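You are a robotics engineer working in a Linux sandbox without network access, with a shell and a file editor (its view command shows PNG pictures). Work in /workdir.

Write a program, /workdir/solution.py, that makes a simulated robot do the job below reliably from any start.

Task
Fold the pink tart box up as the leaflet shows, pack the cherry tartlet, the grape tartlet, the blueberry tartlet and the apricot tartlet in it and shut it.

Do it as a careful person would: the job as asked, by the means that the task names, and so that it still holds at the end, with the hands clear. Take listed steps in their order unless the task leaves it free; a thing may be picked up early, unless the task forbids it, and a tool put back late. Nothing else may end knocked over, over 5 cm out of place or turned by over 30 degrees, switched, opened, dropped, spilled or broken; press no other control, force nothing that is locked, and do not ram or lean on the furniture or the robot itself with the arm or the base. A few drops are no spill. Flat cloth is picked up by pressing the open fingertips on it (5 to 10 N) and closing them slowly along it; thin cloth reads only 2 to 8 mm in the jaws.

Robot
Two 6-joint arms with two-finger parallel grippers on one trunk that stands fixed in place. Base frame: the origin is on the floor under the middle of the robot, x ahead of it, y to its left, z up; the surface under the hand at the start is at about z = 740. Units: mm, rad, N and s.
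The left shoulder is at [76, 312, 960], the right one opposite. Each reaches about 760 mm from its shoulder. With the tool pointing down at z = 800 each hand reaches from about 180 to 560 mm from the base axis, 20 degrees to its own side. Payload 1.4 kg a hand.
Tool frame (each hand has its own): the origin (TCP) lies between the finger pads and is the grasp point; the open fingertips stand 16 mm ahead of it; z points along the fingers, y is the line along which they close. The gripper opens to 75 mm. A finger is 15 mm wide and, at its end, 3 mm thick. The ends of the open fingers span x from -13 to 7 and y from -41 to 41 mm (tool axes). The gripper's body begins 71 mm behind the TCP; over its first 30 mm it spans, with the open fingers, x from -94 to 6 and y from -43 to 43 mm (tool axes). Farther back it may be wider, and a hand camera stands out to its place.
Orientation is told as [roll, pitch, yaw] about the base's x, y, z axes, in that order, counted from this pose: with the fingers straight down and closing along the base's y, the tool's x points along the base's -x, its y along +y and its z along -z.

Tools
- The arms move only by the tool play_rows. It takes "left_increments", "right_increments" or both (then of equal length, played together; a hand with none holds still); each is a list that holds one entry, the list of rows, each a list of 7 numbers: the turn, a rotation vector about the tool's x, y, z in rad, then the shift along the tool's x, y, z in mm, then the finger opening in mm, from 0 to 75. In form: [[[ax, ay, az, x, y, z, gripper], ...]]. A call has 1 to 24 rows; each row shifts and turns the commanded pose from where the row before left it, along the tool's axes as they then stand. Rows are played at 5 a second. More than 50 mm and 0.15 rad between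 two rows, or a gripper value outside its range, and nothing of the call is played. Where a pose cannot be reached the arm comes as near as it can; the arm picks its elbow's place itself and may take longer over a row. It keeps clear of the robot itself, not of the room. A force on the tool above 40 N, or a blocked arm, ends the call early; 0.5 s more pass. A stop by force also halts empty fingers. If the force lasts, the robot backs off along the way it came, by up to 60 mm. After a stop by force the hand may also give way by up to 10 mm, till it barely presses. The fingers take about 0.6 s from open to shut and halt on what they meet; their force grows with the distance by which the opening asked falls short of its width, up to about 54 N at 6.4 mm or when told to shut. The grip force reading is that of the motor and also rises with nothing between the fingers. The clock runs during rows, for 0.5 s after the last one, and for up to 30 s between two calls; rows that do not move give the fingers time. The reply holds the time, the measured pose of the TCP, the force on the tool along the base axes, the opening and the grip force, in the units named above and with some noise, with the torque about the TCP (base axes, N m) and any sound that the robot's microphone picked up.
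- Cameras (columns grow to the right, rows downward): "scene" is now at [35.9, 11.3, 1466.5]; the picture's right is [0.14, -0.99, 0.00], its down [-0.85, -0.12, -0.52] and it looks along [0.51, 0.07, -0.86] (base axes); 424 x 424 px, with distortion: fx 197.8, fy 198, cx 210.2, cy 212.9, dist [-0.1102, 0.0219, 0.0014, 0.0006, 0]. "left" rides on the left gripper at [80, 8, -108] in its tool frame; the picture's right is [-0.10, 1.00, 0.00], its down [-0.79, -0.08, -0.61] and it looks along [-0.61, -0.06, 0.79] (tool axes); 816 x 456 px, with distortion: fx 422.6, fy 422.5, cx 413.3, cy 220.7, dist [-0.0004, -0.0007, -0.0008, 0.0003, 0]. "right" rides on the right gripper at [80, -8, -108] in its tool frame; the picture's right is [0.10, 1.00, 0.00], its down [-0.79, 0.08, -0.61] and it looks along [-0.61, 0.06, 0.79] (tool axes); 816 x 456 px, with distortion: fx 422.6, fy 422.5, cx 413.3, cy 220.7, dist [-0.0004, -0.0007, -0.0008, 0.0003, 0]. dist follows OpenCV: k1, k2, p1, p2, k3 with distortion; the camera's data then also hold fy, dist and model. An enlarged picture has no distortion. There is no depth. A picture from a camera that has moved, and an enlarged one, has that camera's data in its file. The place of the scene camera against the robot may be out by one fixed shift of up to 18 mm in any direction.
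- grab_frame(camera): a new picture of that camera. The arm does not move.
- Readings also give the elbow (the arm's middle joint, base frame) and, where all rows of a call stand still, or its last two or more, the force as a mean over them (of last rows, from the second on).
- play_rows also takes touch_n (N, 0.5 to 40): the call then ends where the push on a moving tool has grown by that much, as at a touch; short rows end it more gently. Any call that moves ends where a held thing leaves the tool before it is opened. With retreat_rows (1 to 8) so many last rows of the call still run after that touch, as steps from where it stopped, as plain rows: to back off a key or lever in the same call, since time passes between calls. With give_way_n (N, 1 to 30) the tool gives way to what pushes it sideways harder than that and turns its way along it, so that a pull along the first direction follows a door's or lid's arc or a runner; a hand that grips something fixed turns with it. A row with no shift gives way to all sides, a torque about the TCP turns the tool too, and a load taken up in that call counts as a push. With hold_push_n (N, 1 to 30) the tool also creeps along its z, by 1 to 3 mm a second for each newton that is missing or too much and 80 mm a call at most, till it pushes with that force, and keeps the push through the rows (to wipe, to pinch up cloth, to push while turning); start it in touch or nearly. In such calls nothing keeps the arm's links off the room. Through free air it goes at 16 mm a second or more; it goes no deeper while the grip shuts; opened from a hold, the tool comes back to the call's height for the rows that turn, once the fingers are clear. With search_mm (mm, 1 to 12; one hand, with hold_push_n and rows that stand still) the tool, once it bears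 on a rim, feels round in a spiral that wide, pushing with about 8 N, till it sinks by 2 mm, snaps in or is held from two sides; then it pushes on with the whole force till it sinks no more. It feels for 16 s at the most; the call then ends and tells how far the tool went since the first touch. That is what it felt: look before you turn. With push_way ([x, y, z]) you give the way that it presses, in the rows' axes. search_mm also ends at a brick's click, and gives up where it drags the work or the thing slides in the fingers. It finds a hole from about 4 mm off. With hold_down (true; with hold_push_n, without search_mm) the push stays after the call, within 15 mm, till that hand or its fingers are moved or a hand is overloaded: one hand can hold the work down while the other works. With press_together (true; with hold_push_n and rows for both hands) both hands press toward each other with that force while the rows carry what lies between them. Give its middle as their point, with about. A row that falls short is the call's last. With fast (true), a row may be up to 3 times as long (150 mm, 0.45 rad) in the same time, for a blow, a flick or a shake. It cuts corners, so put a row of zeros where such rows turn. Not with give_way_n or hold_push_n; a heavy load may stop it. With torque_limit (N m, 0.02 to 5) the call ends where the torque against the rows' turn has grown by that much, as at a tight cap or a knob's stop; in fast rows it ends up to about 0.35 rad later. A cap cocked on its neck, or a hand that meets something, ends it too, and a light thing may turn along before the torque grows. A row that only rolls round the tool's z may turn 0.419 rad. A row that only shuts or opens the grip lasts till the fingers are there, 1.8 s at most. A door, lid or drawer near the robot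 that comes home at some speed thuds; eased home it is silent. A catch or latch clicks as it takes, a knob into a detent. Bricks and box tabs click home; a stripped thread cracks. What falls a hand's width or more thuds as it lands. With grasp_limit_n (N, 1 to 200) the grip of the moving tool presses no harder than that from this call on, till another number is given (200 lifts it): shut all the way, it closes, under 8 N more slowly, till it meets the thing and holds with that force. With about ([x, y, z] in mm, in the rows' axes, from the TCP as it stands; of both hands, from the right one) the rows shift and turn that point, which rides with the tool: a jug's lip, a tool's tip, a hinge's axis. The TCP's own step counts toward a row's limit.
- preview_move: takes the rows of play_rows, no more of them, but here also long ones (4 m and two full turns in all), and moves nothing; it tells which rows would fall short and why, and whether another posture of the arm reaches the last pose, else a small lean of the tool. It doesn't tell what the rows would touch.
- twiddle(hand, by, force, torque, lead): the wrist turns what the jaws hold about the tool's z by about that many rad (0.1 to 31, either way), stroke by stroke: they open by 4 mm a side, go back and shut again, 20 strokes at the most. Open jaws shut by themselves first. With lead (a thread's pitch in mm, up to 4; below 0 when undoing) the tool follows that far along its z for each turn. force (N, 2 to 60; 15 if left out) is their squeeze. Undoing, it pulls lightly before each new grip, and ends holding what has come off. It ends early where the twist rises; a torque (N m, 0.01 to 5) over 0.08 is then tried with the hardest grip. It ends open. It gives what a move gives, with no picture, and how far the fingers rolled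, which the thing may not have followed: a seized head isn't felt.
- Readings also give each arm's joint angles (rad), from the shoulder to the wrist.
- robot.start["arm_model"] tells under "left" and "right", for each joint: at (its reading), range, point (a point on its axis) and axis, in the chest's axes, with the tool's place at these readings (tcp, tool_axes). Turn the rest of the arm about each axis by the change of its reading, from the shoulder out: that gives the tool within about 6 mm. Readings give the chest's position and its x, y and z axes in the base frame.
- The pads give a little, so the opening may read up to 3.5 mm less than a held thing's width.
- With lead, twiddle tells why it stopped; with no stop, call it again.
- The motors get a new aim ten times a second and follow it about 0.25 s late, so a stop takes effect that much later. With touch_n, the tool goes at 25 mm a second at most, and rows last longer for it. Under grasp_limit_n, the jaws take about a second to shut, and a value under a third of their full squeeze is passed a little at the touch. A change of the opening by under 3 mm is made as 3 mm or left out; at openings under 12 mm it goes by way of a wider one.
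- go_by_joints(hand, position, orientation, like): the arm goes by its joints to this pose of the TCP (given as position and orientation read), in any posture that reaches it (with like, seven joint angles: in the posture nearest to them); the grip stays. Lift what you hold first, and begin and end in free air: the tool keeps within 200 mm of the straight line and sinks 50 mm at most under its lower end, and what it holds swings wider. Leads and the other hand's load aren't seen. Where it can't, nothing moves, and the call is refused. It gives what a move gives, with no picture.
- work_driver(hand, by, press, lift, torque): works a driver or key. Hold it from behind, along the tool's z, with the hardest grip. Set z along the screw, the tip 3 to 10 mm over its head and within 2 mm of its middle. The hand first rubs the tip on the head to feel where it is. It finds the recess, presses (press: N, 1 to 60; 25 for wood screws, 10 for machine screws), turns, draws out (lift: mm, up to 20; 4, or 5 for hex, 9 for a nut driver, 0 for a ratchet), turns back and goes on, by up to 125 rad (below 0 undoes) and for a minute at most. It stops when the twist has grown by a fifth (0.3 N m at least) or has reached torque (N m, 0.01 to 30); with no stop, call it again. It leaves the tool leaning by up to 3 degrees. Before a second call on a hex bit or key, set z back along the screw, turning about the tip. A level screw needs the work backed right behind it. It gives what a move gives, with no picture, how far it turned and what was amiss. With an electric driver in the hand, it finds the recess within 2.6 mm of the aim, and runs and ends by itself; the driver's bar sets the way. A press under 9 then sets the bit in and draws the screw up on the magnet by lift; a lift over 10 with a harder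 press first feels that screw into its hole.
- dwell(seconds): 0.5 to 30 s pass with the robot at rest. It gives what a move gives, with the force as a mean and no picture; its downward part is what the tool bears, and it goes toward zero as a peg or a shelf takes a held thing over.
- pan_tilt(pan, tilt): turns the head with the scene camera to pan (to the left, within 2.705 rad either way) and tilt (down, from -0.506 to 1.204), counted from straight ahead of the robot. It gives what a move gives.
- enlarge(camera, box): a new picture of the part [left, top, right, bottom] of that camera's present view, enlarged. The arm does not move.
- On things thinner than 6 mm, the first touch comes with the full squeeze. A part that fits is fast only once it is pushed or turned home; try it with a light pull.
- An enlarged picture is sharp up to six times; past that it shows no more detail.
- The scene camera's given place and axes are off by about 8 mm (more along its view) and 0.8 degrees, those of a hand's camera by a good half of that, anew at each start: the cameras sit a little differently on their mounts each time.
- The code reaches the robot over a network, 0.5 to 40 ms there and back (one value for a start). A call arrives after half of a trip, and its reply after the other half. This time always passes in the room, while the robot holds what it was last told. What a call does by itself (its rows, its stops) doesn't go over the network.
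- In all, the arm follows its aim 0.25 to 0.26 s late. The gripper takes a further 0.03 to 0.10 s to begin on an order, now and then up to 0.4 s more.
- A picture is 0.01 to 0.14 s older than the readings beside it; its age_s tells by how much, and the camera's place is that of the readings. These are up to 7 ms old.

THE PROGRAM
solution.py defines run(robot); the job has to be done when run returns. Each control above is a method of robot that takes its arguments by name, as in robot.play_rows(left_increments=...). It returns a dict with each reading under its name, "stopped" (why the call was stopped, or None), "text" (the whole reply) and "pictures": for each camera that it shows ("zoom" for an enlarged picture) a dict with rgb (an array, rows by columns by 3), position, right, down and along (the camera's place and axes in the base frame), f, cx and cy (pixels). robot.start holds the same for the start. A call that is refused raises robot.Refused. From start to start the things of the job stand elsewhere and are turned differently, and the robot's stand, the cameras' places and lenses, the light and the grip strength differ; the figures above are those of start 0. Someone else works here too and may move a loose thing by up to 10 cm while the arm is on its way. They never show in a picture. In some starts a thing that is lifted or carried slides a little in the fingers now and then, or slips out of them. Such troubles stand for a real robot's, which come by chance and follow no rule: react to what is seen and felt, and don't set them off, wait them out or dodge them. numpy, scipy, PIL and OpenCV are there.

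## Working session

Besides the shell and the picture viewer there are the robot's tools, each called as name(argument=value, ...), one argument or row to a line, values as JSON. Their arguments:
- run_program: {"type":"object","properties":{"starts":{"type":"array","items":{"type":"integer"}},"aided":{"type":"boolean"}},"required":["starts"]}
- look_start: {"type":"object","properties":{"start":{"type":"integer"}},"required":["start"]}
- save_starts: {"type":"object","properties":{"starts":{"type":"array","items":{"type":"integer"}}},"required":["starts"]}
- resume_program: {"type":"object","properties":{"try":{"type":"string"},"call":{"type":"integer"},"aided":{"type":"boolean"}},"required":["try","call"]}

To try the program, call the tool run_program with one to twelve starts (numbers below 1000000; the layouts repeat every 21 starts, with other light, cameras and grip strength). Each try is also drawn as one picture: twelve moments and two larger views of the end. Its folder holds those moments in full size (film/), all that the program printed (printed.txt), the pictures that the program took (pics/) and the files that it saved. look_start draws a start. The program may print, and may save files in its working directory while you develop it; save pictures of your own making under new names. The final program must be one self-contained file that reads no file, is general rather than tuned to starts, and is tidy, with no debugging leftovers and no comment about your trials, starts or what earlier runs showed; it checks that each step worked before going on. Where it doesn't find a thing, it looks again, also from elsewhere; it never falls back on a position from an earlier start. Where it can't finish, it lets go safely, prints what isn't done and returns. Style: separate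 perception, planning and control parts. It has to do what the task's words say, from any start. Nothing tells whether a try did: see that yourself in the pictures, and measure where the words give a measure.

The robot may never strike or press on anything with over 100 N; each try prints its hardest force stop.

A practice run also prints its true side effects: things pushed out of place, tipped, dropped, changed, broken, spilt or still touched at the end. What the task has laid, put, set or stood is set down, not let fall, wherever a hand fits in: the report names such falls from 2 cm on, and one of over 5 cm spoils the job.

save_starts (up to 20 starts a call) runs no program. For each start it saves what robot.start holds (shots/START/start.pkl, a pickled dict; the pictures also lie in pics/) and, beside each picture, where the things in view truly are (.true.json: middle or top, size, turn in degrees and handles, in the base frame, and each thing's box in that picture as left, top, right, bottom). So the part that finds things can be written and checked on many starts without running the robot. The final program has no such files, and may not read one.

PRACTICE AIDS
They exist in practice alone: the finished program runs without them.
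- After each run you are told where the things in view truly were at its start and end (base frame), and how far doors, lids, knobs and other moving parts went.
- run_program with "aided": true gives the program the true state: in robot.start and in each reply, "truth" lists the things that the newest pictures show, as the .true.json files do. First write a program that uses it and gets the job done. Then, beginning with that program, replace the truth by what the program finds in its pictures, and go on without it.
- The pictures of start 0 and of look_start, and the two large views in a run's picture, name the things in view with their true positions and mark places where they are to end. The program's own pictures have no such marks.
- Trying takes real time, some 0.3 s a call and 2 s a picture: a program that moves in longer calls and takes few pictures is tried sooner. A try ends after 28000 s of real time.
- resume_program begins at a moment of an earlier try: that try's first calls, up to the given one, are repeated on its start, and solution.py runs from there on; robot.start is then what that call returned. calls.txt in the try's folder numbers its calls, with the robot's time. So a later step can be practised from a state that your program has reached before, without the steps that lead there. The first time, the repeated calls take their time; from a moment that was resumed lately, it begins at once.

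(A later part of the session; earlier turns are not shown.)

run_program(
  starts=[232,233,234,235,236,237,238,239,240,241,243,244],
)

```text
start 232: the program ran to its end; ended at 1093 s after 664 calls; force stops 0; side effects: none; picture: runs/109_start232/film.png
truly, at the start (base frame, mm): pink tart box middle [460.0, -191.0, 742.0], turned 180.0 degrees; cherry tartlet middle [558.0, 253.0, 762.0], turned 159.0 degrees; pink tart box inside top [460.0, -193.0, 743.0], turned 180.0 degrees; grape tartlet middle [478.0, 283.0, 762.0], turned -178.0 degrees; blueberry tartlet middle [523.0, 160.0, 762.0], turned -155.0 degrees; apricot tartlet middle [442.0, 190.0, 762.0], turned -132.0 degrees; pink tart box right front ear middle [354.0, -79.0, 741.0], turned to 0.0 degrees (shut 90.0, open 0.0); pink tart box right side middle [354.0, -191.0, 742.0], turned to -0.0 degrees (shut 90.0, open 0.0); pink tart box front wall middle [460.0, -80.0, 741.0], turned to 0.0 degrees (shut 90.0, open 0.0); pink tart box wall top middle [460.0, -52.0, 741.0], turned to -0.0 degrees (shut 90.0, open 0.0); pink tart box inner wall middle [460.0, -25.0, 741.0], turned to -0.0 degrees (shut 90.0, open 0.0); pink tart box right back ear middle [354.0, -302.0, 742.0], turned to -0.0 degrees (shut 90.0, open 0.0); pink tart box back wall middle [460.0, -303.0, 742.0], turned to -0.0 degrees (shut 90.0, open 0.0); pink tart box left front ear middle [566.0, -79.0, 741.0], turned to 0.0 degrees (shut 90.0, open 0.0); pink tart box left side middle [566.0, -192.0, 742.0], turned to -0.0 degrees (shut 90.0, open 0.0); pink tart box right lid wing middle [364.0, -412.0, 741.0], turned to 0.0 degrees (shut 90.0, open 0.0)
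truly, at the end (base frame, mm): pink tart box middle [371.0, -138.0, 741.0], turned 180.0 degrees; pink tart box inside top [371.0, -140.0, 743.0], turned 180.0 degrees; pink tart box right back ear middle [317.0, -222.0, 766.0], turned to 89.5 degrees (shut 90.0, open 0.0); pink tart box back wall middle [371.0, -226.0, 766.0], turned to 87.6 degrees (shut 90.0, open 0.0); pink tart box right lid wing middle [296.0, -143.0, 768.0], turned to 94.6 degrees (shut 90.0, open 0.0); pink tart box right side middle [290.0, -138.0, 766.0], turned to 90.5 degrees (shut 90.0, open 0.0); pink tart box lid middle [371.0, -145.0, 787.0], turned to 94.7 degrees (shut 90.0, open 0.0); pastry board middle [500.0, 222.0, 746.0], turned 159.0 degrees; pink tart box left lid wing middle [448.0, -143.0, 768.0], turned to 90.7 degrees (shut 90.0, open 0.0); pink tart box left side middle [453.0, -139.0, 766.0], turned to 89.6 degrees (shut 90.0, open 0.0); pink tart box right front ear middle [319.0, -55.0, 766.0], turned to 89.6 degrees (shut 90.0, open 0.0); pink tart box wall top middle [371.0, -55.0, 791.0], turned to 89.3 degrees (shut 90.0, open 0.0); pink tart box lid flap middle [371.0, -63.0, 764.0], turned to 85.0 degrees (shut 90.0, open 0.0); pink tart box inner wall middle [371.0, -59.0, 766.0], turned to 89.9 degrees (shut 90.0, open 0.0); pink tart box front wall middle [371.0, -52.0, 766.0], turned to 89.4 degrees (shut 90.0, open 0.0)
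truly, parts that move: pink tart box right front ear turns from 90 (shut) to 0 (open) degrees: 0 at the start, -78.2 to 157.6 on the way, 89.6 at the end; pink tart box right side turns from 90 (shut) to 0 (open) degrees: -0 at the start, -0 to 160.9 on the way, 90.5 at the end; pink tart box front wall turns from 90 (shut) to 0 (open) degrees: 0 at the start, 0 to 91.2 on the way, 89.4 at the end; pink tart box wall top turns from 90 (shut) to 0 (open) degrees: -0 at the start, -0.2 to 98.1 on the way, 89.3 at the end; pink tart box inner wall turns from 90 (shut) to 0 (open) degrees: -0 at the start, -0 to 110.4 on the way, 89.9 at the end; pink tart box right back ear turns from 90 (shut) to 0 (open) degrees: -0 at the start, -78.2 to 151.7 on the way, 89.5 at the end; pink tart box back wall turns from 90 (shut) to 0 (open) degrees: -0 at the start, -0.7 to 90.5 on the way, 87.6 at the end; pink tart box left front ear turns from 90 (shut) to 0 (open) degrees: 0 at the start, -22.1 to 154.6 on the way, 89.6 at the end
The box is folded, packed and shut.

start 233: the program ran to its end; ended at 1061 s after 657 calls; force stops 0; side effects: none; picture: runs/109_start233/film.png
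truly, at the start (base frame, mm): pink tart box middle [460.0, -191.0, 742.0], turned 180.0 degrees; cherry tartlet middle [446.0, 250.0, 762.0], turned 151.0 degrees; pink tart box inside top [460.0, -193.0, 743.0], turned 180.0 degrees; grape tartlet middle [370.0, 292.0, 762.0], turned 174.0 degrees; blueberry tartlet middle [398.0, 163.0, 762.0], turned -163.0 degrees; apricot tartlet middle [323.0, 204.0, 762.0], turned -140.0 degrees; pastry board middle [384.0, 227.0, 746.0], turned 151.0 degrees; pink tart box right front ear middle [354.0, -79.0, 741.0], turned to 0.0 degrees (shut 90.0, open 0.0); pink tart box right side middle [354.0, -191.0, 742.0], turned to -0.0 degrees (shut 90.0, open 0.0); pink tart box inner wall middle [460.0, -25.0, 741.0], turned to -0.0 degrees (shut 90.0, open 0.0); pink tart box wall top middle [460.0, -52.0, 741.0], turned to -0.0 degrees (shut 90.0, open 0.0); pink tart box front wall middle [460.0, -80.0, 741.0], turned to 0.0 degrees (shut 90.0, open 0.0); pink tart box right back ear middle [354.0, -302.0, 742.0], turned to -0.0 degrees (shut 90.0, open 0.0); pink tart box left front ear middle [566.0, -79.0, 741.0], turned to 0.0 degrees (shut 90.0, open 0.0); pink tart box back wall middle [460.0, -303.0, 742.0], turned to -0.0 degrees (shut 90.0, open 0.0); pink tart box left side middle [566.0, -192.0, 742.0], turned to -0.0 degrees (shut 90.0, open 0.0)
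truly, at the end (base frame, mm): pink tart box middle [362.0, -130.0, 741.0], turned -179.0 degrees; pink tart box inside top [362.0, -131.0, 743.0], turned -179.0 degrees; pink tart box right back ear middle [310.0, -214.0, 766.0], turned to 89.4 degrees (shut 90.0, open 0.0); pink tart box back wall middle [364.0, -217.0, 766.0], turned to 87.6 degrees (shut 90.0, open 0.0); pastry board middle [384.0, 227.0, 746.0], turned 151.0 degrees; pink tart box right lid wing middle [287.0, -136.0, 768.0], turned to 94.2 degrees (shut 90.0, open 0.0); pink tart box right side middle [281.0, -132.0, 766.0], turned to 89.8 degrees (shut 90.0, open 0.0); pink tart box lid middle [362.0, -137.0, 787.0], turned to 94.7 degrees (shut 90.0, open 0.0); pink tart box left lid wing middle [439.0, -133.0, 768.0], turned to 90.7 degrees (shut 90.0, open 0.0); pink tart box left side middle [444.0, -128.0, 766.0], turned to 90.1 degrees (shut 90.0, open 0.0); pink tart box right front ear middle [308.0, -47.0, 766.0], turned to 89.6 degrees (shut 90.0, open 0.0); pink tart box wall top middle [360.0, -46.0, 790.0], turned to 91.6 degrees (shut 90.0, open 0.0); pink tart box lid flap middle [361.0, -55.0, 764.0], turned to 85.0 degrees (shut 90.0, open 0.0); pink tart box inner wall middle [360.0, -50.0, 766.0], turned to 87.6 degrees (shut 90.0, open 0.0); pink tart box front wall middle [360.0, -43.0, 766.0], turned to 89.4 degrees (shut 90.0, open 0.0)
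truly, parts that move: pink tart box right front ear turns from 90 (shut) to 0 (open) degrees: 0 at the start, -77.3 to 156.6 on the way, 89.6 at the end; pink tart box right side turns from 90 (shut) to 0 (open) degrees: -0 at the start, -0 to 160.6 on the way, 89.8 at the end; pink tart box inner wall turns from 90 (shut) to 0 (open) degrees: -0 at the start, -0 to 110.7 on the way, 87.6 at the end; pink tart box wall top turns from 90 (shut) to 0 (open) degrees: -0 at the start, -0.2 to 98.3 on the way, 91.6 at the end; pink tart box front wall turns from 90 (shut) to 0 (open) degrees: 0 at the start, -0.6 to 91.3 on the way, 89.4 at the end; pink tart box right back ear turns from 90 (shut) to 0 (open) degrees: -0 at the start, -77.2 to 152.7 on the way, 89.4 at the end; pink tart box left front ear turns from 90 (shut) to 0 (open) degrees: 0 at the start, -16.9 to 155.6 on the way, 89.6 at the end; pink tart box back wall turns from 90 (shut) to 0 (open) degrees: -0 at the start, -1 to 90.5 on the way, 87.6 at the end
The box is folded, packed and shut.

start 234: the program ran to its end; ended at 1069 s after 649 calls; force stops 0; side effects: none; picture: runs/109_start234/film.png
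truly, at the start (base frame, mm): pink tart box middle [410.0, -191.0, 742.0], turned 180.0 degrees; cherry tartlet middle [357.0, 312.0, 762.0], turned -152.0 degrees; pink tart box inside top [410.0, -193.0, 743.0], turned 180.0 degrees; grape tartlet middle [281.0, 271.0, 762.0], turned -129.0 degrees; blueberry tartlet middle [405.0, 224.0, 762.0], turned -106.0 degrees; apricot tartlet middle [329.0, 183.0, 762.0], turned -83.0 degrees; pink tart box right front ear middle [304.0, -79.0, 741.0], turned to 0.0 degrees (shut 90.0, open 0.0); pastry board middle [343.0, 248.0, 746.0], turned -152.0 degrees; pink tart box wall top middle [410.0, -52.0, 741.0], turned to -0.0 degrees (shut 90.0, open 0.0); pink tart box right side middle [304.0, -191.0, 742.0], turned to -0.0 degrees (shut 90.0, open 0.0); pink tart box inner wall middle [410.0, -25.0, 741.0], turned to -0.0 degrees (shut 90.0, open 0.0); pink tart box front wall middle [410.0, -80.0, 741.0], turned to 0.0 degrees (shut 90.0, open 0.0); pink tart box left front ear middle [516.0, -79.0, 741.0], turned to 0.0 degrees (shut 90.0, open 0.0); pink tart box right back ear middle [304.0, -302.0, 742.0], turned to -0.0 degrees (shut 90.0, open 0.0); pink tart box left side middle [516.0, -192.0, 742.0], turned to -0.0 degrees (shut 90.0, open 0.0); pink tart box back wall middle [410.0, -303.0, 742.0], turned to -0.0 degrees (shut 90.0, open 0.0)
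truly, at the end (base frame, mm): pink tart box middle [373.0, -132.0, 741.0], turned -179.0 degrees; pink tart box inside top [373.0, -134.0, 743.0], turned -179.0 degrees; pink tart box right back ear middle [321.0, -216.0, 766.0], turned to 89.4 degrees (shut 90.0, open 0.0); pastry board middle [343.0, 248.0, 746.0], turned -152.0 degrees; pink tart box back wall middle [375.0, -219.0, 766.0], turned to 87.6 degrees (shut 90.0, open 0.0); pink tart box right lid wing middle [298.0, -138.0, 768.0], turned to 93.4 degrees (shut 90.0, open 0.0); pink tart box right side middle [292.0, -133.0, 766.0], turned to 90.0 degrees (shut 90.0, open 0.0); pink tart box lid middle [373.0, -139.0, 787.0], turned to 94.7 degrees (shut 90.0, open 0.0); pink tart box left lid wing middle [450.0, -135.0, 768.0], turned to 91.1 degrees (shut 90.0, open 0.0); pink tart box left side middle [455.0, -130.0, 766.0], turned to 90.3 degrees (shut 90.0, open 0.0); pink tart box right front ear middle [320.0, -49.0, 766.0], turned to 89.6 degrees (shut 90.0, open 0.0); pink tart box wall top middle [372.0, -48.0, 790.0], turned to 90.8 degrees (shut 90.0, open 0.0); pink tart box lid flap middle [372.0, -57.0, 764.0], turned to 85.0 degrees (shut 90.0, open 0.0); pink tart box inner wall middle [372.0, -52.0, 766.0], turned to 88.4 degrees (shut 90.0, open 0.0); pink tart box front wall middle [372.0, -45.0, 766.0], turned to 89.4 degrees (shut 90.0, open 0.0)
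truly, parts that move: pink tart box right front ear turns from 90 (shut) to 0 (open) degrees: 0 at the start, -76.7 to 149.8 on the way, 89.6 at the end; pink tart box wall top turns from 90 (shut) to 0 (open) degrees: -0 at the start, -0.2 to 98.3 on the way, 90.8 at the end; pink tart box right side turns from 90 (shut) to 0 (open) degrees: -0 at the start, -0 to 160.3 on the way, 90 at the end; pink tart box inner wall turns from 90 (shut) to 0 (open) degrees: -0 at the start, -0 to 110.2 on the way, 88.4 at the end; pink tart box front wall turns from 90 (shut) to 0 (open) degrees: 0 at the start, 0 to 90.9 on the way, 89.4 at the end; pink tart box left front ear turns from 90 (shut) to 0 (open) degrees: 0 at the start, -24.8 to 149.8 on the way, 89.6 at the end; pink tart box right back ear turns from 90 (shut) to 0 (open) degrees: -0 at the start, -76.6 to 149.1 on the way, 89.4 at the end; pink tart box left side turns from 90 (shut) to 0 (open) degrees: -0 at the start, -0 to 145.3 on the way, 90.3 at the end
The box is folded, packed and shut.

start 235: the program ran to its end; ended at 1045 s after 656 calls; force stops 0; side effects: none; picture: runs/109_start235/film.png
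truly, at the start (base frame, mm): pink tart box middle [410.0, -241.0, 742.0], turned 180.0 degrees; cherry tartlet middle [407.0, 191.0, 762.0], turned 151.0 degrees; pink tart box inside top [410.0, -243.0, 743.0], turned 180.0 degrees; grape tartlet middle [332.0, 232.0, 762.0], turned 174.0 degrees; blueberry tartlet middle [359.0, 103.0, 762.0], turned -163.0 degrees; apricot tartlet middle [284.0, 145.0, 762.0], turned -140.0 degrees; pastry board middle [345.0, 168.0, 746.0], turned 151.0 degrees; pink tart box right front ear middle [304.0, -129.0, 741.0], turned to 0.0 degrees (shut 90.0, open 0.0); pink tart box wall top middle [410.0, -102.0, 741.0], turned to -0.0 degrees (shut 90.0, open 0.0); pink tart box inner wall middle [410.0, -75.0, 741.0], turned to -0.0 degrees (shut 90.0, open 0.0); pink tart box right side middle [304.0, -241.0, 742.0], turned to -0.0 degrees (shut 90.0, open 0.0); pink tart box front wall middle [410.0, -130.0, 741.0], turned to 0.0 degrees (shut 90.0, open 0.0); pink tart box left front ear middle [516.0, -129.0, 741.0], turned to 0.0 degrees (shut 90.0, open 0.0); pink tart box right back ear middle [304.0, -352.0, 742.0], turned to -0.0 degrees (shut 90.0, open 0.0); pink tart box left side middle [516.0, -242.0, 742.0], turned to -0.0 degrees (shut 90.0, open 0.0); pink tart box back wall middle [410.0, -353.0, 742.0], turned to -0.0 degrees (shut 90.0, open 0.0)
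truly, at the end (base frame, mm): pink tart box middle [379.0, -134.0, 741.0], turned 177.0 degrees; pink tart box inside top [379.0, -135.0, 743.0], turned 177.0 degrees; pink tart box right back ear middle [321.0, -214.0, 766.0], turned to 89.4 degrees (shut 90.0, open 0.0); pink tart box back wall middle [374.0, -221.0, 766.0], turned to 87.6 degrees (shut 90.0, open 0.0); pastry board middle [345.0, 168.0, 746.0], turned 151.0 degrees; pink tart box right lid wing middle [304.0, -135.0, 768.0], turned to 96.5 degrees (shut 90.0, open 0.0); pink tart box right side middle [297.0, -130.0, 766.0], turned to 90.0 degrees (shut 90.0, open 0.0); pink tart box lid middle [378.0, -141.0, 787.0], turned to 94.7 degrees (shut 90.0, open 0.0); pink tart box left lid wing middle [455.0, -142.0, 768.0], turned to 89.8 degrees (shut 90.0, open 0.0); pink tart box left side middle [460.0, -138.0, 766.0], turned to 89.6 degrees (shut 90.0, open 0.0); pink tart box right front ear middle [331.0, -48.0, 766.0], turned to 89.6 degrees (shut 90.0, open 0.0); pink tart box wall top middle [383.0, -50.0, 791.0], turned to 90.3 degrees (shut 90.0, open 0.0); pink tart box lid flap middle [382.0, -59.0, 764.0], turned to 84.9 degrees (shut 90.0, open 0.0); pink tart box inner wall middle [383.0, -54.0, 766.0], turned to 88.9 degrees (shut 90.0, open 0.0)
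truly, parts that move: pink tart box right front ear turns from 90 (shut) to 0 (open) degrees: 0 at the start, -78 to 155.3 on the way, 89.6 at the end; pink tart box wall top turns from 90 (shut) to 0 (open) degrees: -0 at the start, -0.2 to 98.5 on the way, 90.3 at the end; pink tart box inner wall turns from 90 (shut) to 0 (open) degrees: -0 at the start, -0 to 110.7 on the way, 88.9 at the end; pink tart box right side turns from 90 (shut) to 0 (open) degrees: -0 at the start, -0 to 160.7 on the way, 90 at the end; pink tart box front wall turns from 90 (shut) to 0 (open) degrees: 0 at the start, -1.2 to 90.7 on the way, 89.4 at the end; pink tart box left front ear turns from 90 (shut) to 0 (open) degrees: 0 at the start, -24.7 to 148.2 on the way, 89.6 at the end; pink tart box right back ear turns from 90 (shut) to 0 (open) degrees: -0 at the start, -78 to 152.1 on the way, 89.4 at the end; pink tart box left side turns from 90 (shut) to 0 (open) degrees: -0 at the start, -0 to 145.2 on the way, 89.6 at the end
The box is folded, packed and shut.

start 236: the program ran to its end; ended at 1137 s after 707 calls; force stops 1, the hardest at 40 N; side effects: none; picture: runs/109_start236/film.png
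truly, at the start (base frame, mm): pink tart box middle [460.0, -291.0, 742.0], turned 180.0 degrees; cherry tartlet middle [388.0, 201.0, 762.0], turned -144.0 degrees; pink tart box inside top [460.0, -293.0, 743.0], turned 180.0 degrees; grape tartlet middle [318.0, 150.0, 762.0], turned -121.0 degrees; blueberry tartlet middle [446.0, 119.0, 762.0], turned -98.0 degrees; apricot tartlet middle [376.0, 69.0, 762.0], turned -75.0 degrees; pastry board middle [382.0, 135.0, 746.0], turned -144.0 degrees; pink tart box right front ear middle [354.0, -179.0, 741.0], turned to 0.0 degrees (shut 90.0, open 0.0); pink tart box right side middle [354.0, -291.0, 742.0], turned to -0.0 degrees (shut 90.0, open 0.0); pink tart box front wall middle [460.0, -180.0, 741.0], turned to 0.0 degrees (shut 90.0, open 0.0); pink tart box wall top middle [460.0, -152.0, 741.0], turned to -0.0 degrees (shut 90.0, open 0.0); pink tart box inner wall middle [460.0, -125.0, 741.0], turned to -0.0 degrees (shut 90.0, open 0.0); pink tart box right back ear middle [354.0, -402.0, 742.0], turned to -0.0 degrees (shut 90.0, open 0.0); pink tart box back wall middle [460.0, -403.0, 742.0], turned to -0.0 degrees (shut 90.0, open 0.0); pink tart box left front ear middle [566.0, -179.0, 741.0], turned to 0.0 degrees (shut 90.0, open 0.0); pink tart box left side middle [566.0, -292.0, 742.0], turned to -0.0 degrees (shut 90.0, open 0.0)
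truly, at the end (base frame, mm): pink tart box middle [378.0, -132.0, 741.0], turned -179.0 degrees; pink tart box right back ear middle [325.0, -216.0, 766.0], turned to 89.5 degrees (shut 90.0, open 0.0); pink tart box back wall middle [379.0, -219.0, 766.0], turned to 87.8 degrees (shut 90.0, open 0.0); pink tart box right lid wing middle [302.0, -137.0, 768.0], turned to 92.4 degrees (shut 90.0, open 0.0); pink tart box right side middle [297.0, -133.0, 766.0], turned to 90.1 degrees (shut 90.0, open 0.0); pink tart box lid middle [378.0, -139.0, 787.0], turned to 94.5 degrees (shut 90.0, open 0.0); pastry board middle [382.0, 135.0, 746.0], turned -144.0 degrees; pink tart box left lid wing middle [455.0, -136.0, 768.0], turned to 90.5 degrees (shut 90.0, open 0.0); pink tart box left side middle [460.0, -131.0, 766.0], turned to 89.6 degrees (shut 90.0, open 0.0); pink tart box right front ear middle [325.0, -49.0, 766.0], turned to 89.6 degrees (shut 90.0, open 0.0); pink tart box wall top middle [377.0, -48.0, 791.0], turned to 90.4 degrees (shut 90.0, open 0.0); pink tart box lid flap middle [377.0, -57.0, 764.0], turned to 85.3 degrees (shut 90.0, open 0.0); pink tart box inner wall middle [377.0, -52.0, 766.0], turned to 88.8 degrees (shut 90.0, open 0.0)
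truly, parts that move: pink tart box right front ear turns from 90 (shut) to 0 (open) degrees: 0 at the start, -75.6 to 152.2 on the way, 89.6 at the end; pink tart box right side turns from 90 (shut) to 0 (open) degrees: -0 at the start, -0 to 160 on the way, 90.1 at the end; pink tart box front wall turns from 90 (shut) to 0 (open) degrees: 0 at the start, 0 to 90.8 on the way, 89.4 at the end; pink tart box wall top turns from 90 (shut) to 0 (open) degrees: -0 at the start, -0.2 to 98.2 on the way, 90.4 at the end; pink tart box inner wall turns from 90 (shut) to 0 (open) degrees: -0 at the start, -0 to 111.5 on the way, 88.8 at the end; pink tart box right back ear turns from 90 (shut) to 0 (open) degrees: -0 at the start, -75.5 to 148.9 on the way, 89.5 at the end; pink tart box back wall turns from 90 (shut) to 0 (open) degrees: -0 at the start, -0.8 to 90.5 on the way, 87.8 at the end; pink tart box left front ear turns from 90 (shut) to 0 (open) degrees: 0 at the start, -27.9 to 152.9 on the way, 89.6 at the end
Folding the far wing: a move was cut short (stopped in row 6 (right hand): the force on the tool passed its limit at 40 N (the readings are from after the stop); the commanded pose is now the measured one).
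The box is folded, packed and shut.

start 237: the program ran to its end; ended at 1088 s after 682 calls; force stops 0; side effects: none; picture: runs/109_start237/film.png
truly, at the start (base frame, mm): pink tart box middle [410.0, -92.0, 742.0], turned -180.0 degrees; cherry tartlet middle [359.0, 411.0, 762.0], turned -124.0 degrees; pink tart box inside top [410.0, -94.0, 743.0], turned -180.0 degrees; grape tartlet middle [311.0, 340.0, 762.0], turned -101.0 degrees; blueberry tartlet middle [442.0, 356.0, 762.0], turned -78.0 degrees; apricot tartlet middle [394.0, 284.0, 762.0], turned -55.0 degrees; pink tart box right front ear middle [304.0, 20.0, 741.0], turned to 0.0 degrees (shut 90.0, open 0.0); pink tart box right side middle [304.0, -92.0, 742.0], turned to -0.0 degrees (shut 90.0, open 0.0); pink tart box front wall middle [410.0, 19.0, 741.0], turned to 0.0 degrees (shut 90.0, open 0.0); pink tart box wall top middle [410.0, 47.0, 741.0], turned to -0.0 degrees (shut 90.0, open 0.0); pink tart box inner wall middle [409.0, 74.0, 741.0], turned to -0.0 degrees (shut 90.0, open 0.0); pink tart box right back ear middle [304.0, -203.0, 742.0], turned to -0.0 degrees (shut 90.0, open 0.0); pastry board middle [377.0, 348.0, 746.0], turned -124.0 degrees; pink tart box back wall middle [410.0, -204.0, 742.0], turned to -0.0 degrees (shut 90.0, open 0.0); pink tart box left front ear middle [516.0, 20.0, 741.0], turned to 0.0 degrees (shut 90.0, open 0.0); pink tart box left side middle [516.0, -92.0, 742.0], turned to -0.0 degrees (shut 90.0, open 0.0)
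truly, at the end (base frame, mm): pink tart box middle [365.0, -133.0, 741.0], turned 179.0 degrees; pink tart box inside top [365.0, -134.0, 743.0], turned 179.0 degrees; pastry board middle [377.0, 348.0, 746.0], turned -124.0 degrees; pink tart box right back ear middle [309.0, -215.0, 766.0], turned to 89.4 degrees (shut 90.0, open 0.0); pink tart box back wall middle [363.0, -220.0, 766.0], turned to 87.6 degrees (shut 90.0, open 0.0); pink tart box right lid wing middle [290.0, -136.0, 768.0], turned to 96.5 degrees (shut 90.0, open 0.0); pink tart box right side middle [283.0, -131.0, 766.0], turned to 89.8 degrees (shut 90.0, open 0.0); pink tart box lid middle [365.0, -140.0, 787.0], turned to 94.7 degrees (shut 90.0, open 0.0); pink tart box left lid wing middle [442.0, -139.0, 768.0], turned to 89.9 degrees (shut 90.0, open 0.0); pink tart box left side middle [447.0, -134.0, 766.0], turned to 89.6 degrees (shut 90.0, open 0.0); pink tart box right front ear middle [314.0, -48.0, 766.0], turned to 89.6 degrees (shut 90.0, open 0.0); pink tart box wall top middle [367.0, -49.0, 790.0], turned to 91.0 degrees (shut 90.0, open 0.0); pink tart box lid flap middle [367.0, -57.0, 764.0], turned to 85.0 degrees (shut 90.0, open 0.0); pink tart box inner wall middle [367.0, -53.0, 766.0], turned to 88.1 degrees (shut 90.0, open 0.0); pink tart box front wall middle [367.0, -46.0, 766.0], turned to 89.4 degrees (shut 90.0, open 0.0)
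truly, parts that move: pink tart box right front ear turns from 90 (shut) to 0 (open) degrees: 0 at the start, -78.9 to 157.5 on the way, 89.6 at the end; pink tart box right side turns from 90 (shut) to 0 (open) degrees: -0 at the start, -0 to 161.4 on the way, 89.8 at the end; pink tart box front wall turns from 90 (shut) to 0 (open) degrees: 0 at the start, 0 to 90.8 on the way, 89.4 at the end; pink tart box wall top turns from 90 (shut) to 0 (open) degrees: -0 at the start, -0.2 to 98.3 on the way, 91 at the end; pink tart box inner wall turns from 90 (shut) to 0 (open) degrees: -0 at the start, -0 to 110.8 on the way, 88.1 at the end; pink tart box right back ear turns from 90 (shut) to 0 (open) degrees: -0 at the start, -78.9 to 153.4 on the way, 89.4 at the end; pink tart box back wall turns from 90 (shut) to 0 (open) degrees: -0 at the start, -0.7 to 90.5 on the way, 87.6 at the end; pink tart box left front ear turns from 90 (shut) to 0 (open) degrees: 0 at the start, -18.9 to 154 on the way, 89.6 at the end
The box is folded, packed and shut.

start 238: the program ran to its end; ended at 1086 s after 686 calls; force stops 2, the hardest at 40 N; side effects: none; picture: runs/109_start238/film.png
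truly, at the start (base frame, mm): pink tart box middle [360.0, -191.0, 742.0], turned 180.0 degrees; cherry tartlet middle [369.0, 180.0, 762.0], turned 80.0 degrees; pink tart box inside top [360.0, -193.0, 743.0], turned 180.0 degrees; grape tartlet middle [383.0, 265.0, 762.0], turned 103.0 degrees; blueberry tartlet middle [270.0, 197.0, 762.0], turned 126.0 degrees; apricot tartlet middle [285.0, 282.0, 762.0], turned 149.0 degrees; pastry board middle [327.0, 231.0, 746.0], turned 80.0 degrees; pink tart box right front ear middle [254.0, -79.0, 741.0], turned to 0.0 degrees (shut 90.0, open 0.0); pink tart box inner wall middle [360.0, -25.0, 741.0], turned to -0.0 degrees (shut 90.0, open 0.0); pink tart box front wall middle [360.0, -80.0, 741.0], turned to 0.0 degrees (shut 90.0, open 0.0); pink tart box wall top middle [360.0, -52.0, 741.0], turned to -0.0 degrees (shut 90.0, open 0.0); pink tart box right side middle [254.0, -191.0, 742.0], turned to -0.0 degrees (shut 90.0, open 0.0); pink tart box left front ear middle [466.0, -79.0, 741.0], turned to 0.0 degrees (shut 90.0, open 0.0); pink tart box right back ear middle [254.0, -302.0, 742.0], turned to -0.0 degrees (shut 90.0, open 0.0); pink tart box left side middle [466.0, -191.0, 742.0], turned to -0.0 degrees (shut 90.0, open 0.0); pink tart box back wall middle [360.0, -303.0, 742.0], turned to -0.0 degrees (shut 90.0, open 0.0)
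truly, at the end (base frame, mm): pink tart box middle [367.0, -135.0, 741.0], turned 180.0 degrees; pink tart box inside top [367.0, -137.0, 743.0], turned 180.0 degrees; pink tart box right back ear middle [313.0, -218.0, 766.0], turned to 89.5 degrees (shut 90.0, open 0.0); pastry board middle [327.0, 231.0, 746.0], turned 80.0 degrees; pink tart box back wall middle [366.0, -223.0, 766.0], turned to 87.6 degrees (shut 90.0, open 0.0); pink tart box right lid wing middle [291.0, -139.0, 768.0], turned to 92.1 degrees (shut 90.0, open 0.0); pink tart box right side middle [286.0, -134.0, 766.0], turned to 90.3 degrees (shut 90.0, open 0.0); pink tart box lid middle [367.0, -142.0, 787.0], turned to 94.7 degrees (shut 90.0, open 0.0); pink tart box left lid wing middle [444.0, -140.0, 768.0], turned to 90.4 degrees (shut 90.0, open 0.0); pink tart box left side middle [449.0, -136.0, 766.0], turned to 89.6 degrees (shut 90.0, open 0.0); pink tart box wall top middle [368.0, -51.0, 791.0], turned to 90.4 degrees (shut 90.0, open 0.0); pink tart box lid flap middle [368.0, -60.0, 764.0], turned to 85.0 degrees (shut 90.0, open 0.0); pink tart box inner wall middle [368.0, -55.0, 766.0], turned to 88.7 degrees (shut 90.0, open 0.0)
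truly, parts that move: pink tart box right front ear turns from 90 (shut) to 0 (open) degrees: 0 at the start, -78.9 to 157.8 on the way, 89.6 at the end; pink tart box inner wall turns from 90 (shut) to 0 (open) degrees: -0 at the start, -0 to 108.8 on the way, 88.7 at the end; pink tart box front wall turns from 90 (shut) to 0 (open) degrees: 0 at the start, 0 to 91.2 on the way, 89.4 at the end; pink tart box wall top turns from 90 (shut) to 0 (open) degrees: -0 at the start, -0.2 to 98.5 on the way, 90.4 at the end; pink tart box right side turns from 90 (shut) to 0 (open) degrees: -0 at the start, -0 to 161.5 on the way, 90.3 at the end; pink tart box left front ear turns from 90 (shut) to 0 (open) degrees: 0 at the start, -22.4 to 162.3 on the way, 89.6 at the end; pink tart box right back ear turns from 90 (shut) to 0 (open) degrees: -0 at the start, -78.9 to 153.5 on the way, 89.5 at the end; pink tart box left side turns from 90 (shut) to 0 (open) degrees: -0 at the start, -0 to 144.3 on the way, 89.6 at the end
Folding the near side: a move was cut short (stopped in row 2 (right hand): the force on the tool passed its limit at 40 N (the readings are from after the stop); the commanded pose is now the measured one).
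Folding the far wing: a move was cut short (stopped in row 7 (right hand): the force on the tool passed its limit at 40 N (the readings are from after the stop); the commanded pose is now the measured one).
The box is folded, packed and shut.

start 239: the program ran to its end; ended at 592 s after 376 calls; force stops 0; side effects: tart box front is still touched; tart box roll is still touched; tart box inner is still touched; tart box right back ear is still touched; picture: runs/109_start239/film.png
truly, at the start (base frame, mm): pink tart box middle [460.0, -191.0, 742.0], turned 180.0 degrees; cherry tartlet middle [449.0, 229.0, 762.0], turned 144.0 degrees; pink tart box inside top [460.0, -193.0, 743.0], turned 180.0 degrees; grape tartlet middle [380.0, 280.0, 762.0], turned 167.0 degrees; blueberry tartlet middle [390.0, 149.0, 762.0], turned -170.0 degrees; apricot tartlet middle [321.0, 200.0, 762.0], turned -147.0 degrees; pastry board middle [385.0, 215.0, 746.0], turned 144.0 degrees; pink tart box right front ear middle [354.0, -79.0, 741.0], turned to 0.0 degrees (shut 90.0, open 0.0); pink tart box right side middle [354.0, -191.0, 742.0], turned to -0.0 degrees (shut 90.0, open 0.0); pink tart box front wall middle [460.0, -80.0, 741.0], turned to 0.0 degrees (shut 90.0, open 0.0); pink tart box wall top middle [460.0, -52.0, 741.0], turned to -0.0 degrees (shut 90.0, open 0.0); pink tart box inner wall middle [460.0, -25.0, 741.0], turned to -0.0 degrees (shut 90.0, open 0.0); pink tart box right back ear middle [354.0, -302.0, 742.0], turned to -0.0 degrees (shut 90.0, open 0.0); pink tart box left front ear middle [566.0, -79.0, 741.0], turned to 0.0 degrees (shut 90.0, open 0.0); pink tart box back wall middle [460.0, -303.0, 742.0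], turned to -0.0 degrees (shut 90.0, open 0.0); pink tart box left side middle [566.0, -192.0, 742.0], turned to -0.0 degrees (shut 90.0, open 0.0)
truly, at the end (base frame, mm): pink tart box middle [253.0, 353.0, 875.0], turned -179.0 degrees; cherry tartlet middle [449.0, 229.0, 762.0], turned 144.0 degrees; pink tart box inside top [253.0, 350.0, 875.0], turned -179.0 degrees; grape tartlet middle [380.0, 280.0, 762.0], turned 167.0 degrees; blueberry tartlet middle [390.0, 149.0, 762.0], turned -170.0 degrees; pink tart box inner wall middle [237.0, 423.0, 965.0], turned to 91.9 degrees (shut 90.0, open 0.0); pink tart box front wall middle [242.0, 439.0, 934.0], turned to 45.3 degrees (shut 90.0, open 0.0); pink tart box wall top middle [238.0, 447.0, 961.0], turned to 14.5 degrees (shut 90.0, open 0.0); pink tart box right front ear middle [192.0, 417.0, 923.0], turned to 88.4 degrees (shut 90.0, open 0.0); pink tart box left front ear middle [296.0, 420.0, 944.0], turned to 84.0 degrees (shut 90.0, open 0.0); pink tart box right side middle [170.0, 341.0, 884.0], turned to 91.9 degrees (shut 90.0, open 0.0); pink tart box left side middle [332.0, 343.0, 909.0], turned to 85.3 degrees (shut 90.0, open 0.0); pink tart box back wall middle [262.0, 252.0, 828.0], turned to 2.3 degrees (shut 90.0, open 0.0); pink tart box right back ear middle [170.0, 242.0, 836.0], turned to -19.0 degrees (shut 90.0, open 0.0); pink tart box left back ear middle [343.0, 244.0, 862.0], turned to -5.0 degrees (shut 90.0, open 0.0); pink tart box lid middle [269.0, 153.0, 790.0], turned to 2.3 degrees (shut 90.0, open 0.0)
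truly, parts that move: pink tart box right front ear turns from 90 (shut) to 0 (open) degrees: 0 at the start, -74.8 to 154.4 on the way, 88.4 at the end; pink tart box right side turns from 90 (shut) to 0 (open) degrees: -0 at the start, -0 to 159.9 on the way, 91.9 at the end; pink tart box front wall turns from 90 (shut) to 0 (open) degrees: 0 at the start, 0 to 93.7 on the way, 45.3 at the end; pink tart box wall top turns from 90 (shut) to 0 (open) degrees: -0 at the start, -2.3 to 58.8 on the way, 14.5 at the end; pink tart box inner wall turns from 90 (shut) to 0 (open) degrees: -0 at the start, -0 to 92.3 on the way, 91.9 at the end; pink tart box right back ear turns from 90 (shut) to 0 (open) degrees: -0 at the start, -70.2 to -0 on the way, -19 at the end; pink tart box left front ear turns from 90 (shut) to 0 (open) degrees: 0 at the start, -19.3 to 148 on the way, 84 at the end; pink tart box back wall turns from 90 (shut) to 0 (open) degrees: -0 at the start, -0.8 to 6.4 on the way, 2.3 at the end
Trying to lock the front wall: the box was not found.
Trying to check the box: the box was not found.
Trying to check the box: the box was not found.
Trying to check the box: the box was not found.
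Could not lock the front wall: the box could not be checked.
Not done: lock the front wall; turn in the back ears; fold the flap and wings; raise the back wall; pack the tartlets; shut the lid.

start 240: the program ran to its end; ended at 1159 s after 724 calls; force stops 0; side effects: none; picture: runs/109_start240/film.png
truly, at the start (base frame, mm): pink tart box middle [460.0, -91.0, 742.0], turned 180.0 degrees; cherry tartlet middle [421.0, 183.0, 762.0], turned 53.0 degrees; pink tart box inside top [460.0, -93.0, 743.0], turned 180.0 degrees; grape tartlet middle [473.0, 251.0, 762.0], turned 76.0 degrees; blueberry tartlet middle [342.0, 244.0, 762.0], turned 99.0 degrees; apricot tartlet middle [394.0, 312.0, 762.0], turned 122.0 degrees; pink tart box right side middle [354.0, -91.0, 742.0], turned to -0.0 degrees (shut 90.0, open 0.0); pink tart box right front ear middle [354.0, 21.0, 741.0], turned to 0.0 degrees (shut 90.0, open 0.0); pastry board middle [407.0, 248.0, 746.0], turned 53.0 degrees; pink tart box right back ear middle [354.0, -202.0, 742.0], turned to -0.0 degrees (shut 90.0, open 0.0); pink tart box front wall middle [460.0, 20.0, 741.0], turned to 0.0 degrees (shut 90.0, open 0.0); pink tart box wall top middle [460.0, 48.0, 741.0], turned to -0.0 degrees (shut 90.0, open 0.0); pink tart box inner wall middle [460.0, 75.0, 741.0], turned to -0.0 degrees (shut 90.0, open 0.0); pink tart box back wall middle [460.0, -203.0, 742.0], turned to -0.0 degrees (shut 90.0, open 0.0); pink tart box right lid wing middle [364.0, -312.0, 741.0], turned to 0.0 degrees (shut 90.0, open 0.0); pink tart box left side middle [566.0, -92.0, 742.0], turned to -0.0 degrees (shut 90.0, open 0.0)
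truly, at the end (base frame, mm): pink tart box middle [382.0, -143.0, 741.0], turned 179.0 degrees; pink tart box inside top [382.0, -144.0, 743.0], turned 179.0 degrees; pink tart box right back ear middle [327.0, -225.0, 766.0], turned to 89.5 degrees (shut 90.0, open 0.0); pastry board middle [407.0, 248.0, 746.0], turned 53.0 degrees; pink tart box back wall middle [380.0, -230.0, 766.0], turned to 87.7 degrees (shut 90.0, open 0.0); pink tart box right lid wing middle [306.0, -146.0, 768.0], turned to 94.4 degrees (shut 90.0, open 0.0); pink tart box right side middle [301.0, -141.0, 766.0], turned to 90.4 degrees (shut 90.0, open 0.0); pink tart box lid middle [382.0, -149.0, 787.0], turned to 94.6 degrees (shut 90.0, open 0.0); pink tart box left lid wing middle [459.0, -148.0, 768.0], turned to 91.1 degrees (shut 90.0, open 0.0); pink tart box left side middle [464.0, -144.0, 766.0], turned to 89.6 degrees (shut 90.0, open 0.0); pink tart box right front ear middle [332.0, -58.0, 766.0], turned to 89.6 degrees (shut 90.0, open 0.0); pink tart box wall top middle [384.0, -59.0, 791.0], turned to 90.3 degrees (shut 90.0, open 0.0); pink tart box lid flap middle [384.0, -67.0, 764.0], turned to 85.1 degrees (shut 90.0, open 0.0); pink tart box inner wall middle [384.0, -63.0, 766.0], turned to 88.9 degrees (shut 90.0, open 0.0)
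truly, parts that move: pink tart box right side turns from 90 (shut) to 0 (open) degrees: -0 at the start, -0 to 160.6 on the way, 90.4 at the end; pink tart box right front ear turns from 90 (shut) to 0 (open) degrees: 0 at the start, -77.4 to 158 on the way, 89.6 at the end; pink tart box right back ear turns from 90 (shut) to 0 (open) degrees: -0 at the start, -77.3 to 149.1 on the way, 89.5 at the end; pink tart box front wall turns from 90 (shut) to 0 (open) degrees: 0 at the start, 0 to 91.3 on the way, 89.4 at the end; pink tart box wall top turns from 90 (shut) to 0 (open) degrees: -0 at the start, -0.2 to 98.3 on the way, 90.3 at the end; pink tart box inner wall turns from 90 (shut) to 0 (open) degrees: -0 at the start, -0 to 109.2 on the way, 88.9 at the end; pink tart box back wall turns from 90 (shut) to 0 (open) degrees: -0 at the start, -0.9 to 90.5 on the way, 87.7 at the end; pink tart box right lid wing turns from 90 (shut) to 0 (open) degrees: 0 at the start, 0 to 164.8 on the way, 94.4 at the end
The box is folded, packed and shut.

start 241: the program ran to its end; ended at 1086 s after 682 calls; force stops 0; side effects: none; picture: runs/109_start241/film.png
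truly, at the start (base frame, mm): pink tart box middle [410.0, -191.0, 742.0], turned 180.0 degrees; cherry tartlet middle [483.0, 240.0, 762.0], turned -174.0 degrees; pink tart box inside top [410.0, -193.0, 743.0], turned 180.0 degrees; grape tartlet middle [397.0, 231.0, 762.0], turned -151.0 degrees; blueberry tartlet middle [493.0, 140.0, 762.0], turned -128.0 degrees; apricot tartlet middle [407.0, 131.0, 762.0], turned -105.0 degrees; pink tart box right side middle [304.0, -191.0, 742.0], turned to -0.0 degrees (shut 90.0, open 0.0); pink tart box right front ear middle [304.0, -79.0, 741.0], turned to 0.0 degrees (shut 90.0, open 0.0); pink tart box front wall middle [410.0, -80.0, 741.0], turned to 0.0 degrees (shut 90.0, open 0.0); pink tart box wall top middle [410.0, -52.0, 741.0], turned to -0.0 degrees (shut 90.0, open 0.0); pink tart box inner wall middle [410.0, -25.0, 741.0], turned to -0.0 degrees (shut 90.0, open 0.0); pink tart box right back ear middle [304.0, -302.0, 742.0], turned to -0.0 degrees (shut 90.0, open 0.0); pink tart box back wall middle [410.0, -303.0, 742.0], turned to -0.0 degrees (shut 90.0, open 0.0); pink tart box left side middle [516.0, -192.0, 742.0], turned to -0.0 degrees (shut 90.0, open 0.0); pink tart box left front ear middle [516.0, -79.0, 741.0], turned to 0.0 degrees (shut 90.0, open 0.0); pink tart box left back ear middle [516.0, -302.0, 742.0], turned to -0.0 degrees (shut 90.0, open 0.0)
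truly, at the end (base frame, mm): pink tart box middle [367.0, -131.0, 741.0], turned 180.0 degrees; pink tart box inside top [367.0, -133.0, 743.0], turned 180.0 degrees; pink tart box right back ear middle [312.0, -215.0, 766.0], turned to 89.5 degrees (shut 90.0, open 0.0); pink tart box back wall middle [366.0, -219.0, 766.0], turned to 87.9 degrees (shut 90.0, open 0.0); pink tart box right lid wing middle [292.0, -135.0, 768.0], turned to 96.1 degrees (shut 90.0, open 0.0); pink tart box right side middle [285.0, -131.0, 766.0], turned to 89.8 degrees (shut 90.0, open 0.0); pink tart box lid middle [367.0, -138.0, 787.0], turned to 94.4 degrees (shut 90.0, open 0.0); pastry board middle [445.0, 186.0, 746.0], turned -174.0 degrees; pink tart box left lid wing middle [443.0, -136.0, 768.0], turned to 90.5 degrees (shut 90.0, open 0.0); pink tart box left side middle [448.0, -132.0, 766.0], turned to 89.6 degrees (shut 90.0, open 0.0); pink tart box right front ear middle [315.0, -48.0, 766.0], turned to 89.6 degrees (shut 90.0, open 0.0); pink tart box wall top middle [367.0, -48.0, 790.0], turned to 90.8 degrees (shut 90.0, open 0.0); pink tart box lid flap middle [367.0, -56.0, 764.0], turned to 85.3 degrees (shut 90.0, open 0.0); pink tart box inner wall middle [367.0, -52.0, 766.0], turned to 88.4 degrees (shut 90.0, open 0.0); pink tart box front wall middle [367.0, -45.0, 766.0], turned to 89.4 degrees (shut 90.0, open 0.0)
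truly, parts that move: pink tart box right side turns from 90 (shut) to 0 (open) degrees: -0 at the start, -0 to 160.9 on the way, 89.8 at the end; pink tart box right front ear turns from 90 (shut) to 0 (open) degrees: 0 at the start, -78.6 to 157.8 on the way, 89.6 at the end; pink tart box front wall turns from 90 (shut) to 0 (open) degrees: 0 at the start, 0 to 90.6 on the way, 89.4 at the end; pink tart box wall top turns from 90 (shut) to 0 (open) degrees: -0 at the start, -0.2 to 98.3 on the way, 90.8 at the end; pink tart box inner wall turns from 90 (shut) to 0 (open) degrees: -0 at the start, -0 to 111 on the way, 88.4 at the end; pink tart box right back ear turns from 90 (shut) to 0 (open) degrees: -0 at the start, -78.5 to 154.8 on the way, 89.5 at the end; pink tart box back wall turns from 90 (shut) to 0 (open) degrees: -0 at the start, -0.8 to 90.5 on the way, 87.9 at the end; pink tart box left side turns from 90 (shut) to 0 (open) degrees: -0 at the start, -0 to 145.8 on the way, 89.6 at the end
The box is folded, packed and shut.

start 243: the program ran to its end; ended at 1143 s after 696 calls; force stops 0; side effects: none; picture: runs/109_start243/film.png
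truly, at the start (base frame, mm): pink tart box middle [510.0, -142.0, 742.0], turned 180.0 degrees; cherry tartlet middle [628.0, 162.0, 762.0], turned 96.0 degrees; pink tart box inside top [510.0, -143.0, 743.0], turned 180.0 degrees; grape tartlet middle [619.0, 248.0, 762.0], turned 119.0 degrees; blueberry tartlet middle [528.0, 151.0, 762.0], turned 142.0 degrees; apricot tartlet middle [519.0, 237.0, 762.0], turned 165.0 degrees; pink tart box right side middle [404.0, -141.0, 742.0], turned to -0.0 degrees (shut 90.0, open 0.0); pink tart box right front ear middle [404.0, -29.0, 741.0], turned to 0.0 degrees (shut 90.0, open 0.0); pink tart box right back ear middle [404.0, -252.0, 742.0], turned to -0.0 degrees (shut 90.0, open 0.0); pink tart box front wall middle [510.0, -30.0, 741.0], turned to 0.0 degrees (shut 90.0, open 0.0); pink tart box wall top middle [510.0, -2.0, 741.0], turned to -0.0 degrees (shut 90.0, open 0.0); pink tart box back wall middle [510.0, -253.0, 742.0], turned to -0.0 degrees (shut 90.0, open 0.0); pink tart box inner wall middle [510.0, 25.0, 741.0], turned to -0.0 degrees (shut 90.0, open 0.0); pink tart box right lid wing middle [414.0, -362.0, 741.0], turned to 0.0 degrees (shut 90.0, open 0.0); pink tart box left side middle [616.0, -142.0, 742.0], turned to -0.0 degrees (shut 90.0, open 0.0); pink tart box lid middle [510.0, -359.0, 741.0], turned to 0.0 degrees (shut 90.0, open 0.0)
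truly, at the end (base frame, mm): pink tart box middle [381.0, -134.0, 741.0], turned 179.0 degrees; pink tart box inside top [381.0, -135.0, 743.0], turned 179.0 degrees; pink tart box right back ear middle [325.0, -216.0, 766.0], turned to 89.4 degrees (shut 90.0, open 0.0); pink tart box back wall middle [379.0, -221.0, 766.0], turned to 87.6 degrees (shut 90.0, open 0.0); pink tart box right lid wing middle [305.0, -137.0, 768.0], turned to 95.7 degrees (shut 90.0, open 0.0); pink tart box right side middle [299.0, -133.0, 766.0], turned to 89.8 degrees (shut 90.0, open 0.0); pink tart box lid middle [380.0, -141.0, 787.0], turned to 94.7 degrees (shut 90.0, open 0.0); pink tart box left lid wing middle [458.0, -139.0, 768.0], turned to 89.7 degrees (shut 90.0, open 0.0); pink tart box left side middle [462.0, -135.0, 766.0], turned to 90.3 degrees (shut 90.0, open 0.0); pink tart box wall top middle [382.0, -50.0, 790.0], turned to 90.6 degrees (shut 90.0, open 0.0); pink tart box lid flap middle [382.0, -59.0, 764.0], turned to 85.0 degrees (shut 90.0, open 0.0); pink tart box inner wall middle [382.0, -54.0, 766.0], turned to 88.6 degrees (shut 90.0, open 0.0)
truly, parts that move: pink tart box right side turns from 90 (shut) to 0 (open) degrees: -0 at the start, -0 to 161.2 on the way, 89.8 at the end; pink tart box right front ear turns from 90 (shut) to 0 (open) degrees: 0 at the start, -78.9 to 151.9 on the way, 89.6 at the end; pink tart box right back ear turns from 90 (shut) to 0 (open) degrees: -0 at the start, -78.9 to 150.2 on the way, 89.4 at the end; pink tart box front wall turns from 90 (shut) to 0 (open) degrees: 0 at the start, -0.5 to 90.9 on the way, 89.4 at the end; pink tart box wall top turns from 90 (shut) to 0 (open) degrees: -0 at the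 start, -0.2 to 98.4 on the way, 90.6 at the end; pink tart box back wall turns from 90 (shut) to 0 (open) degrees: -0 at the start, -0.8 to 90.5 on the way, 87.6 at the end; pink tart box inner wall turns from 90 (shut) to 0 (open) degrees: -0 at the start, -0 to 110.8 on the way, 88.6 at the end; pink tart box right lid wing turns from 90 (shut) to 0 (open) degrees: 0 at the start, 0 to 166.4 on the way, 95.7 at the end
The box is folded, packed and shut.

start 244: the program ran to its end; ended at 1138 s after 701 calls; force stops 0; side effects: none; picture: runs/109_start244/film.png
truly, at the start (base frame, mm): pink tart box middle [510.0, -142.0, 742.0], turned 180.0 degrees; cherry tartlet middle [547.0, 182.0, 762.0], turned 100.0 degrees; pink tart box inside top [510.0, -143.0, 743.0], turned 180.0 degrees; grape tartlet middle [532.0, 267.0, 762.0], turned 123.0 degrees; blueberry tartlet middle [448.0, 164.0, 762.0], turned 146.0 degrees; apricot tartlet middle [433.0, 249.0, 762.0], turned 169.0 degrees; pastry board middle [490.0, 216.0, 746.0], turned 100.0 degrees; pink tart box right front ear middle [404.0, -29.0, 741.0], turned to 0.0 degrees (shut 90.0, open 0.0); pink tart box right side middle [404.0, -141.0, 742.0], turned to -0.0 degrees (shut 90.0, open 0.0); pink tart box inner wall middle [510.0, 25.0, 741.0], turned to -0.0 degrees (shut 90.0, open 0.0); pink tart box wall top middle [510.0, -2.0, 741.0], turned to -0.0 degrees (shut 90.0, open 0.0); pink tart box right back ear middle [404.0, -252.0, 742.0], turned to -0.0 degrees (shut 90.0, open 0.0); pink tart box front wall middle [510.0, -30.0, 741.0], turned to 0.0 degrees (shut 90.0, open 0.0); pink tart box back wall middle [510.0, -253.0, 742.0], turned to -0.0 degrees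 (shut 90.0, open 0.0); pink tart box right lid wing middle [414.0, -362.0, 741.0], turned to 0.0 degrees (shut 90.0, open 0.0); pink tart box left front ear middle [616.0, -29.0, 741.0], turned to 0.0 degrees (shut 90.0, open 0.0)
truly, at the end (base frame, mm): pink tart box middle [362.0, -144.0, 741.0], turned 177.0 degrees; pink tart box right back ear middle [304.0, -224.0, 766.0], turned to 89.4 degrees (shut 90.0, open 0.0); pink tart box back wall middle [358.0, -231.0, 766.0], turned to 87.8 degrees (shut 90.0, open 0.0); pink tart box right lid wing middle [287.0, -144.0, 769.0], turned to 93.7 degrees (shut 90.0, open 0.0); pink tart box right side middle [281.0, -140.0, 766.0], turned to 89.8 degrees (shut 90.0, open 0.0); pink tart box lid middle [362.0, -151.0, 788.0], turned to 93.9 degrees (shut 90.0, open 0.0); pastry board middle [490.0, 216.0, 746.0], turned 100.0 degrees; pink tart box left lid wing middle [439.0, -152.0, 769.0], turned to 90.3 degrees (shut 90.0, open 0.0); pink tart box left side middle [444.0, -148.0, 766.0], turned to 89.4 degrees (shut 90.0, open 0.0); pink tart box right front ear middle [314.0, -58.0, 766.0], turned to 89.6 degrees (shut 90.0, open 0.0); pink tart box wall top middle [367.0, -60.0, 791.0], turned to 90.4 degrees (shut 90.0, open 0.0); pink tart box lid flap middle [366.0, -69.0, 766.0], turned to 85.9 degrees (shut 90.0, open 0.0); pink tart box inner wall middle [366.0, -64.0, 766.0], turned to 88.8 degrees (shut 90.0, open 0.0); pink tart box front wall middle [367.0, -57.0, 766.0], turned to 89.4 degrees (shut 90.0, open 0.0)
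truly, parts that move: pink tart box right front ear turns from 90 (shut) to 0 (open) degrees: 0 at the start, -78.9 to 155.5 on the way, 89.6 at the end; pink tart box right side turns from 90 (shut) to 0 (open) degrees: -0 at the start, -0 to 161.6 on the way, 89.8 at the end; pink tart box inner wall turns from 90 (shut) to 0 (open) degrees: -0 at the start, -0 to 109.1 on the way, 88.8 at the end; pink tart box wall top turns from 90 (shut) to 0 (open) degrees: -0 at the start, -0.2 to 98.4 on the way, 90.4 at the end; pink tart box right back ear turns from 90 (shut) to 0 (open) degrees: -0 at the start, -78.9 to 149 on the way, 89.4 at the end; pink tart box front wall turns from 90 (shut) to 0 (open) degrees: 0 at the start, 0 to 91.2 on the way, 89.4 at the end; pink tart box back wall turns from 90 (shut) to 0 (open) degrees: -0 at the start, -0.9 to 90.5 on the way, 87.8 at the end; pink tart box right lid wing turns from 90 (shut) to 0 (open) degrees: 0 at the start, 0 to 163.2 on the way, 93.7 at the end
The box is folded, packed and shut.
```

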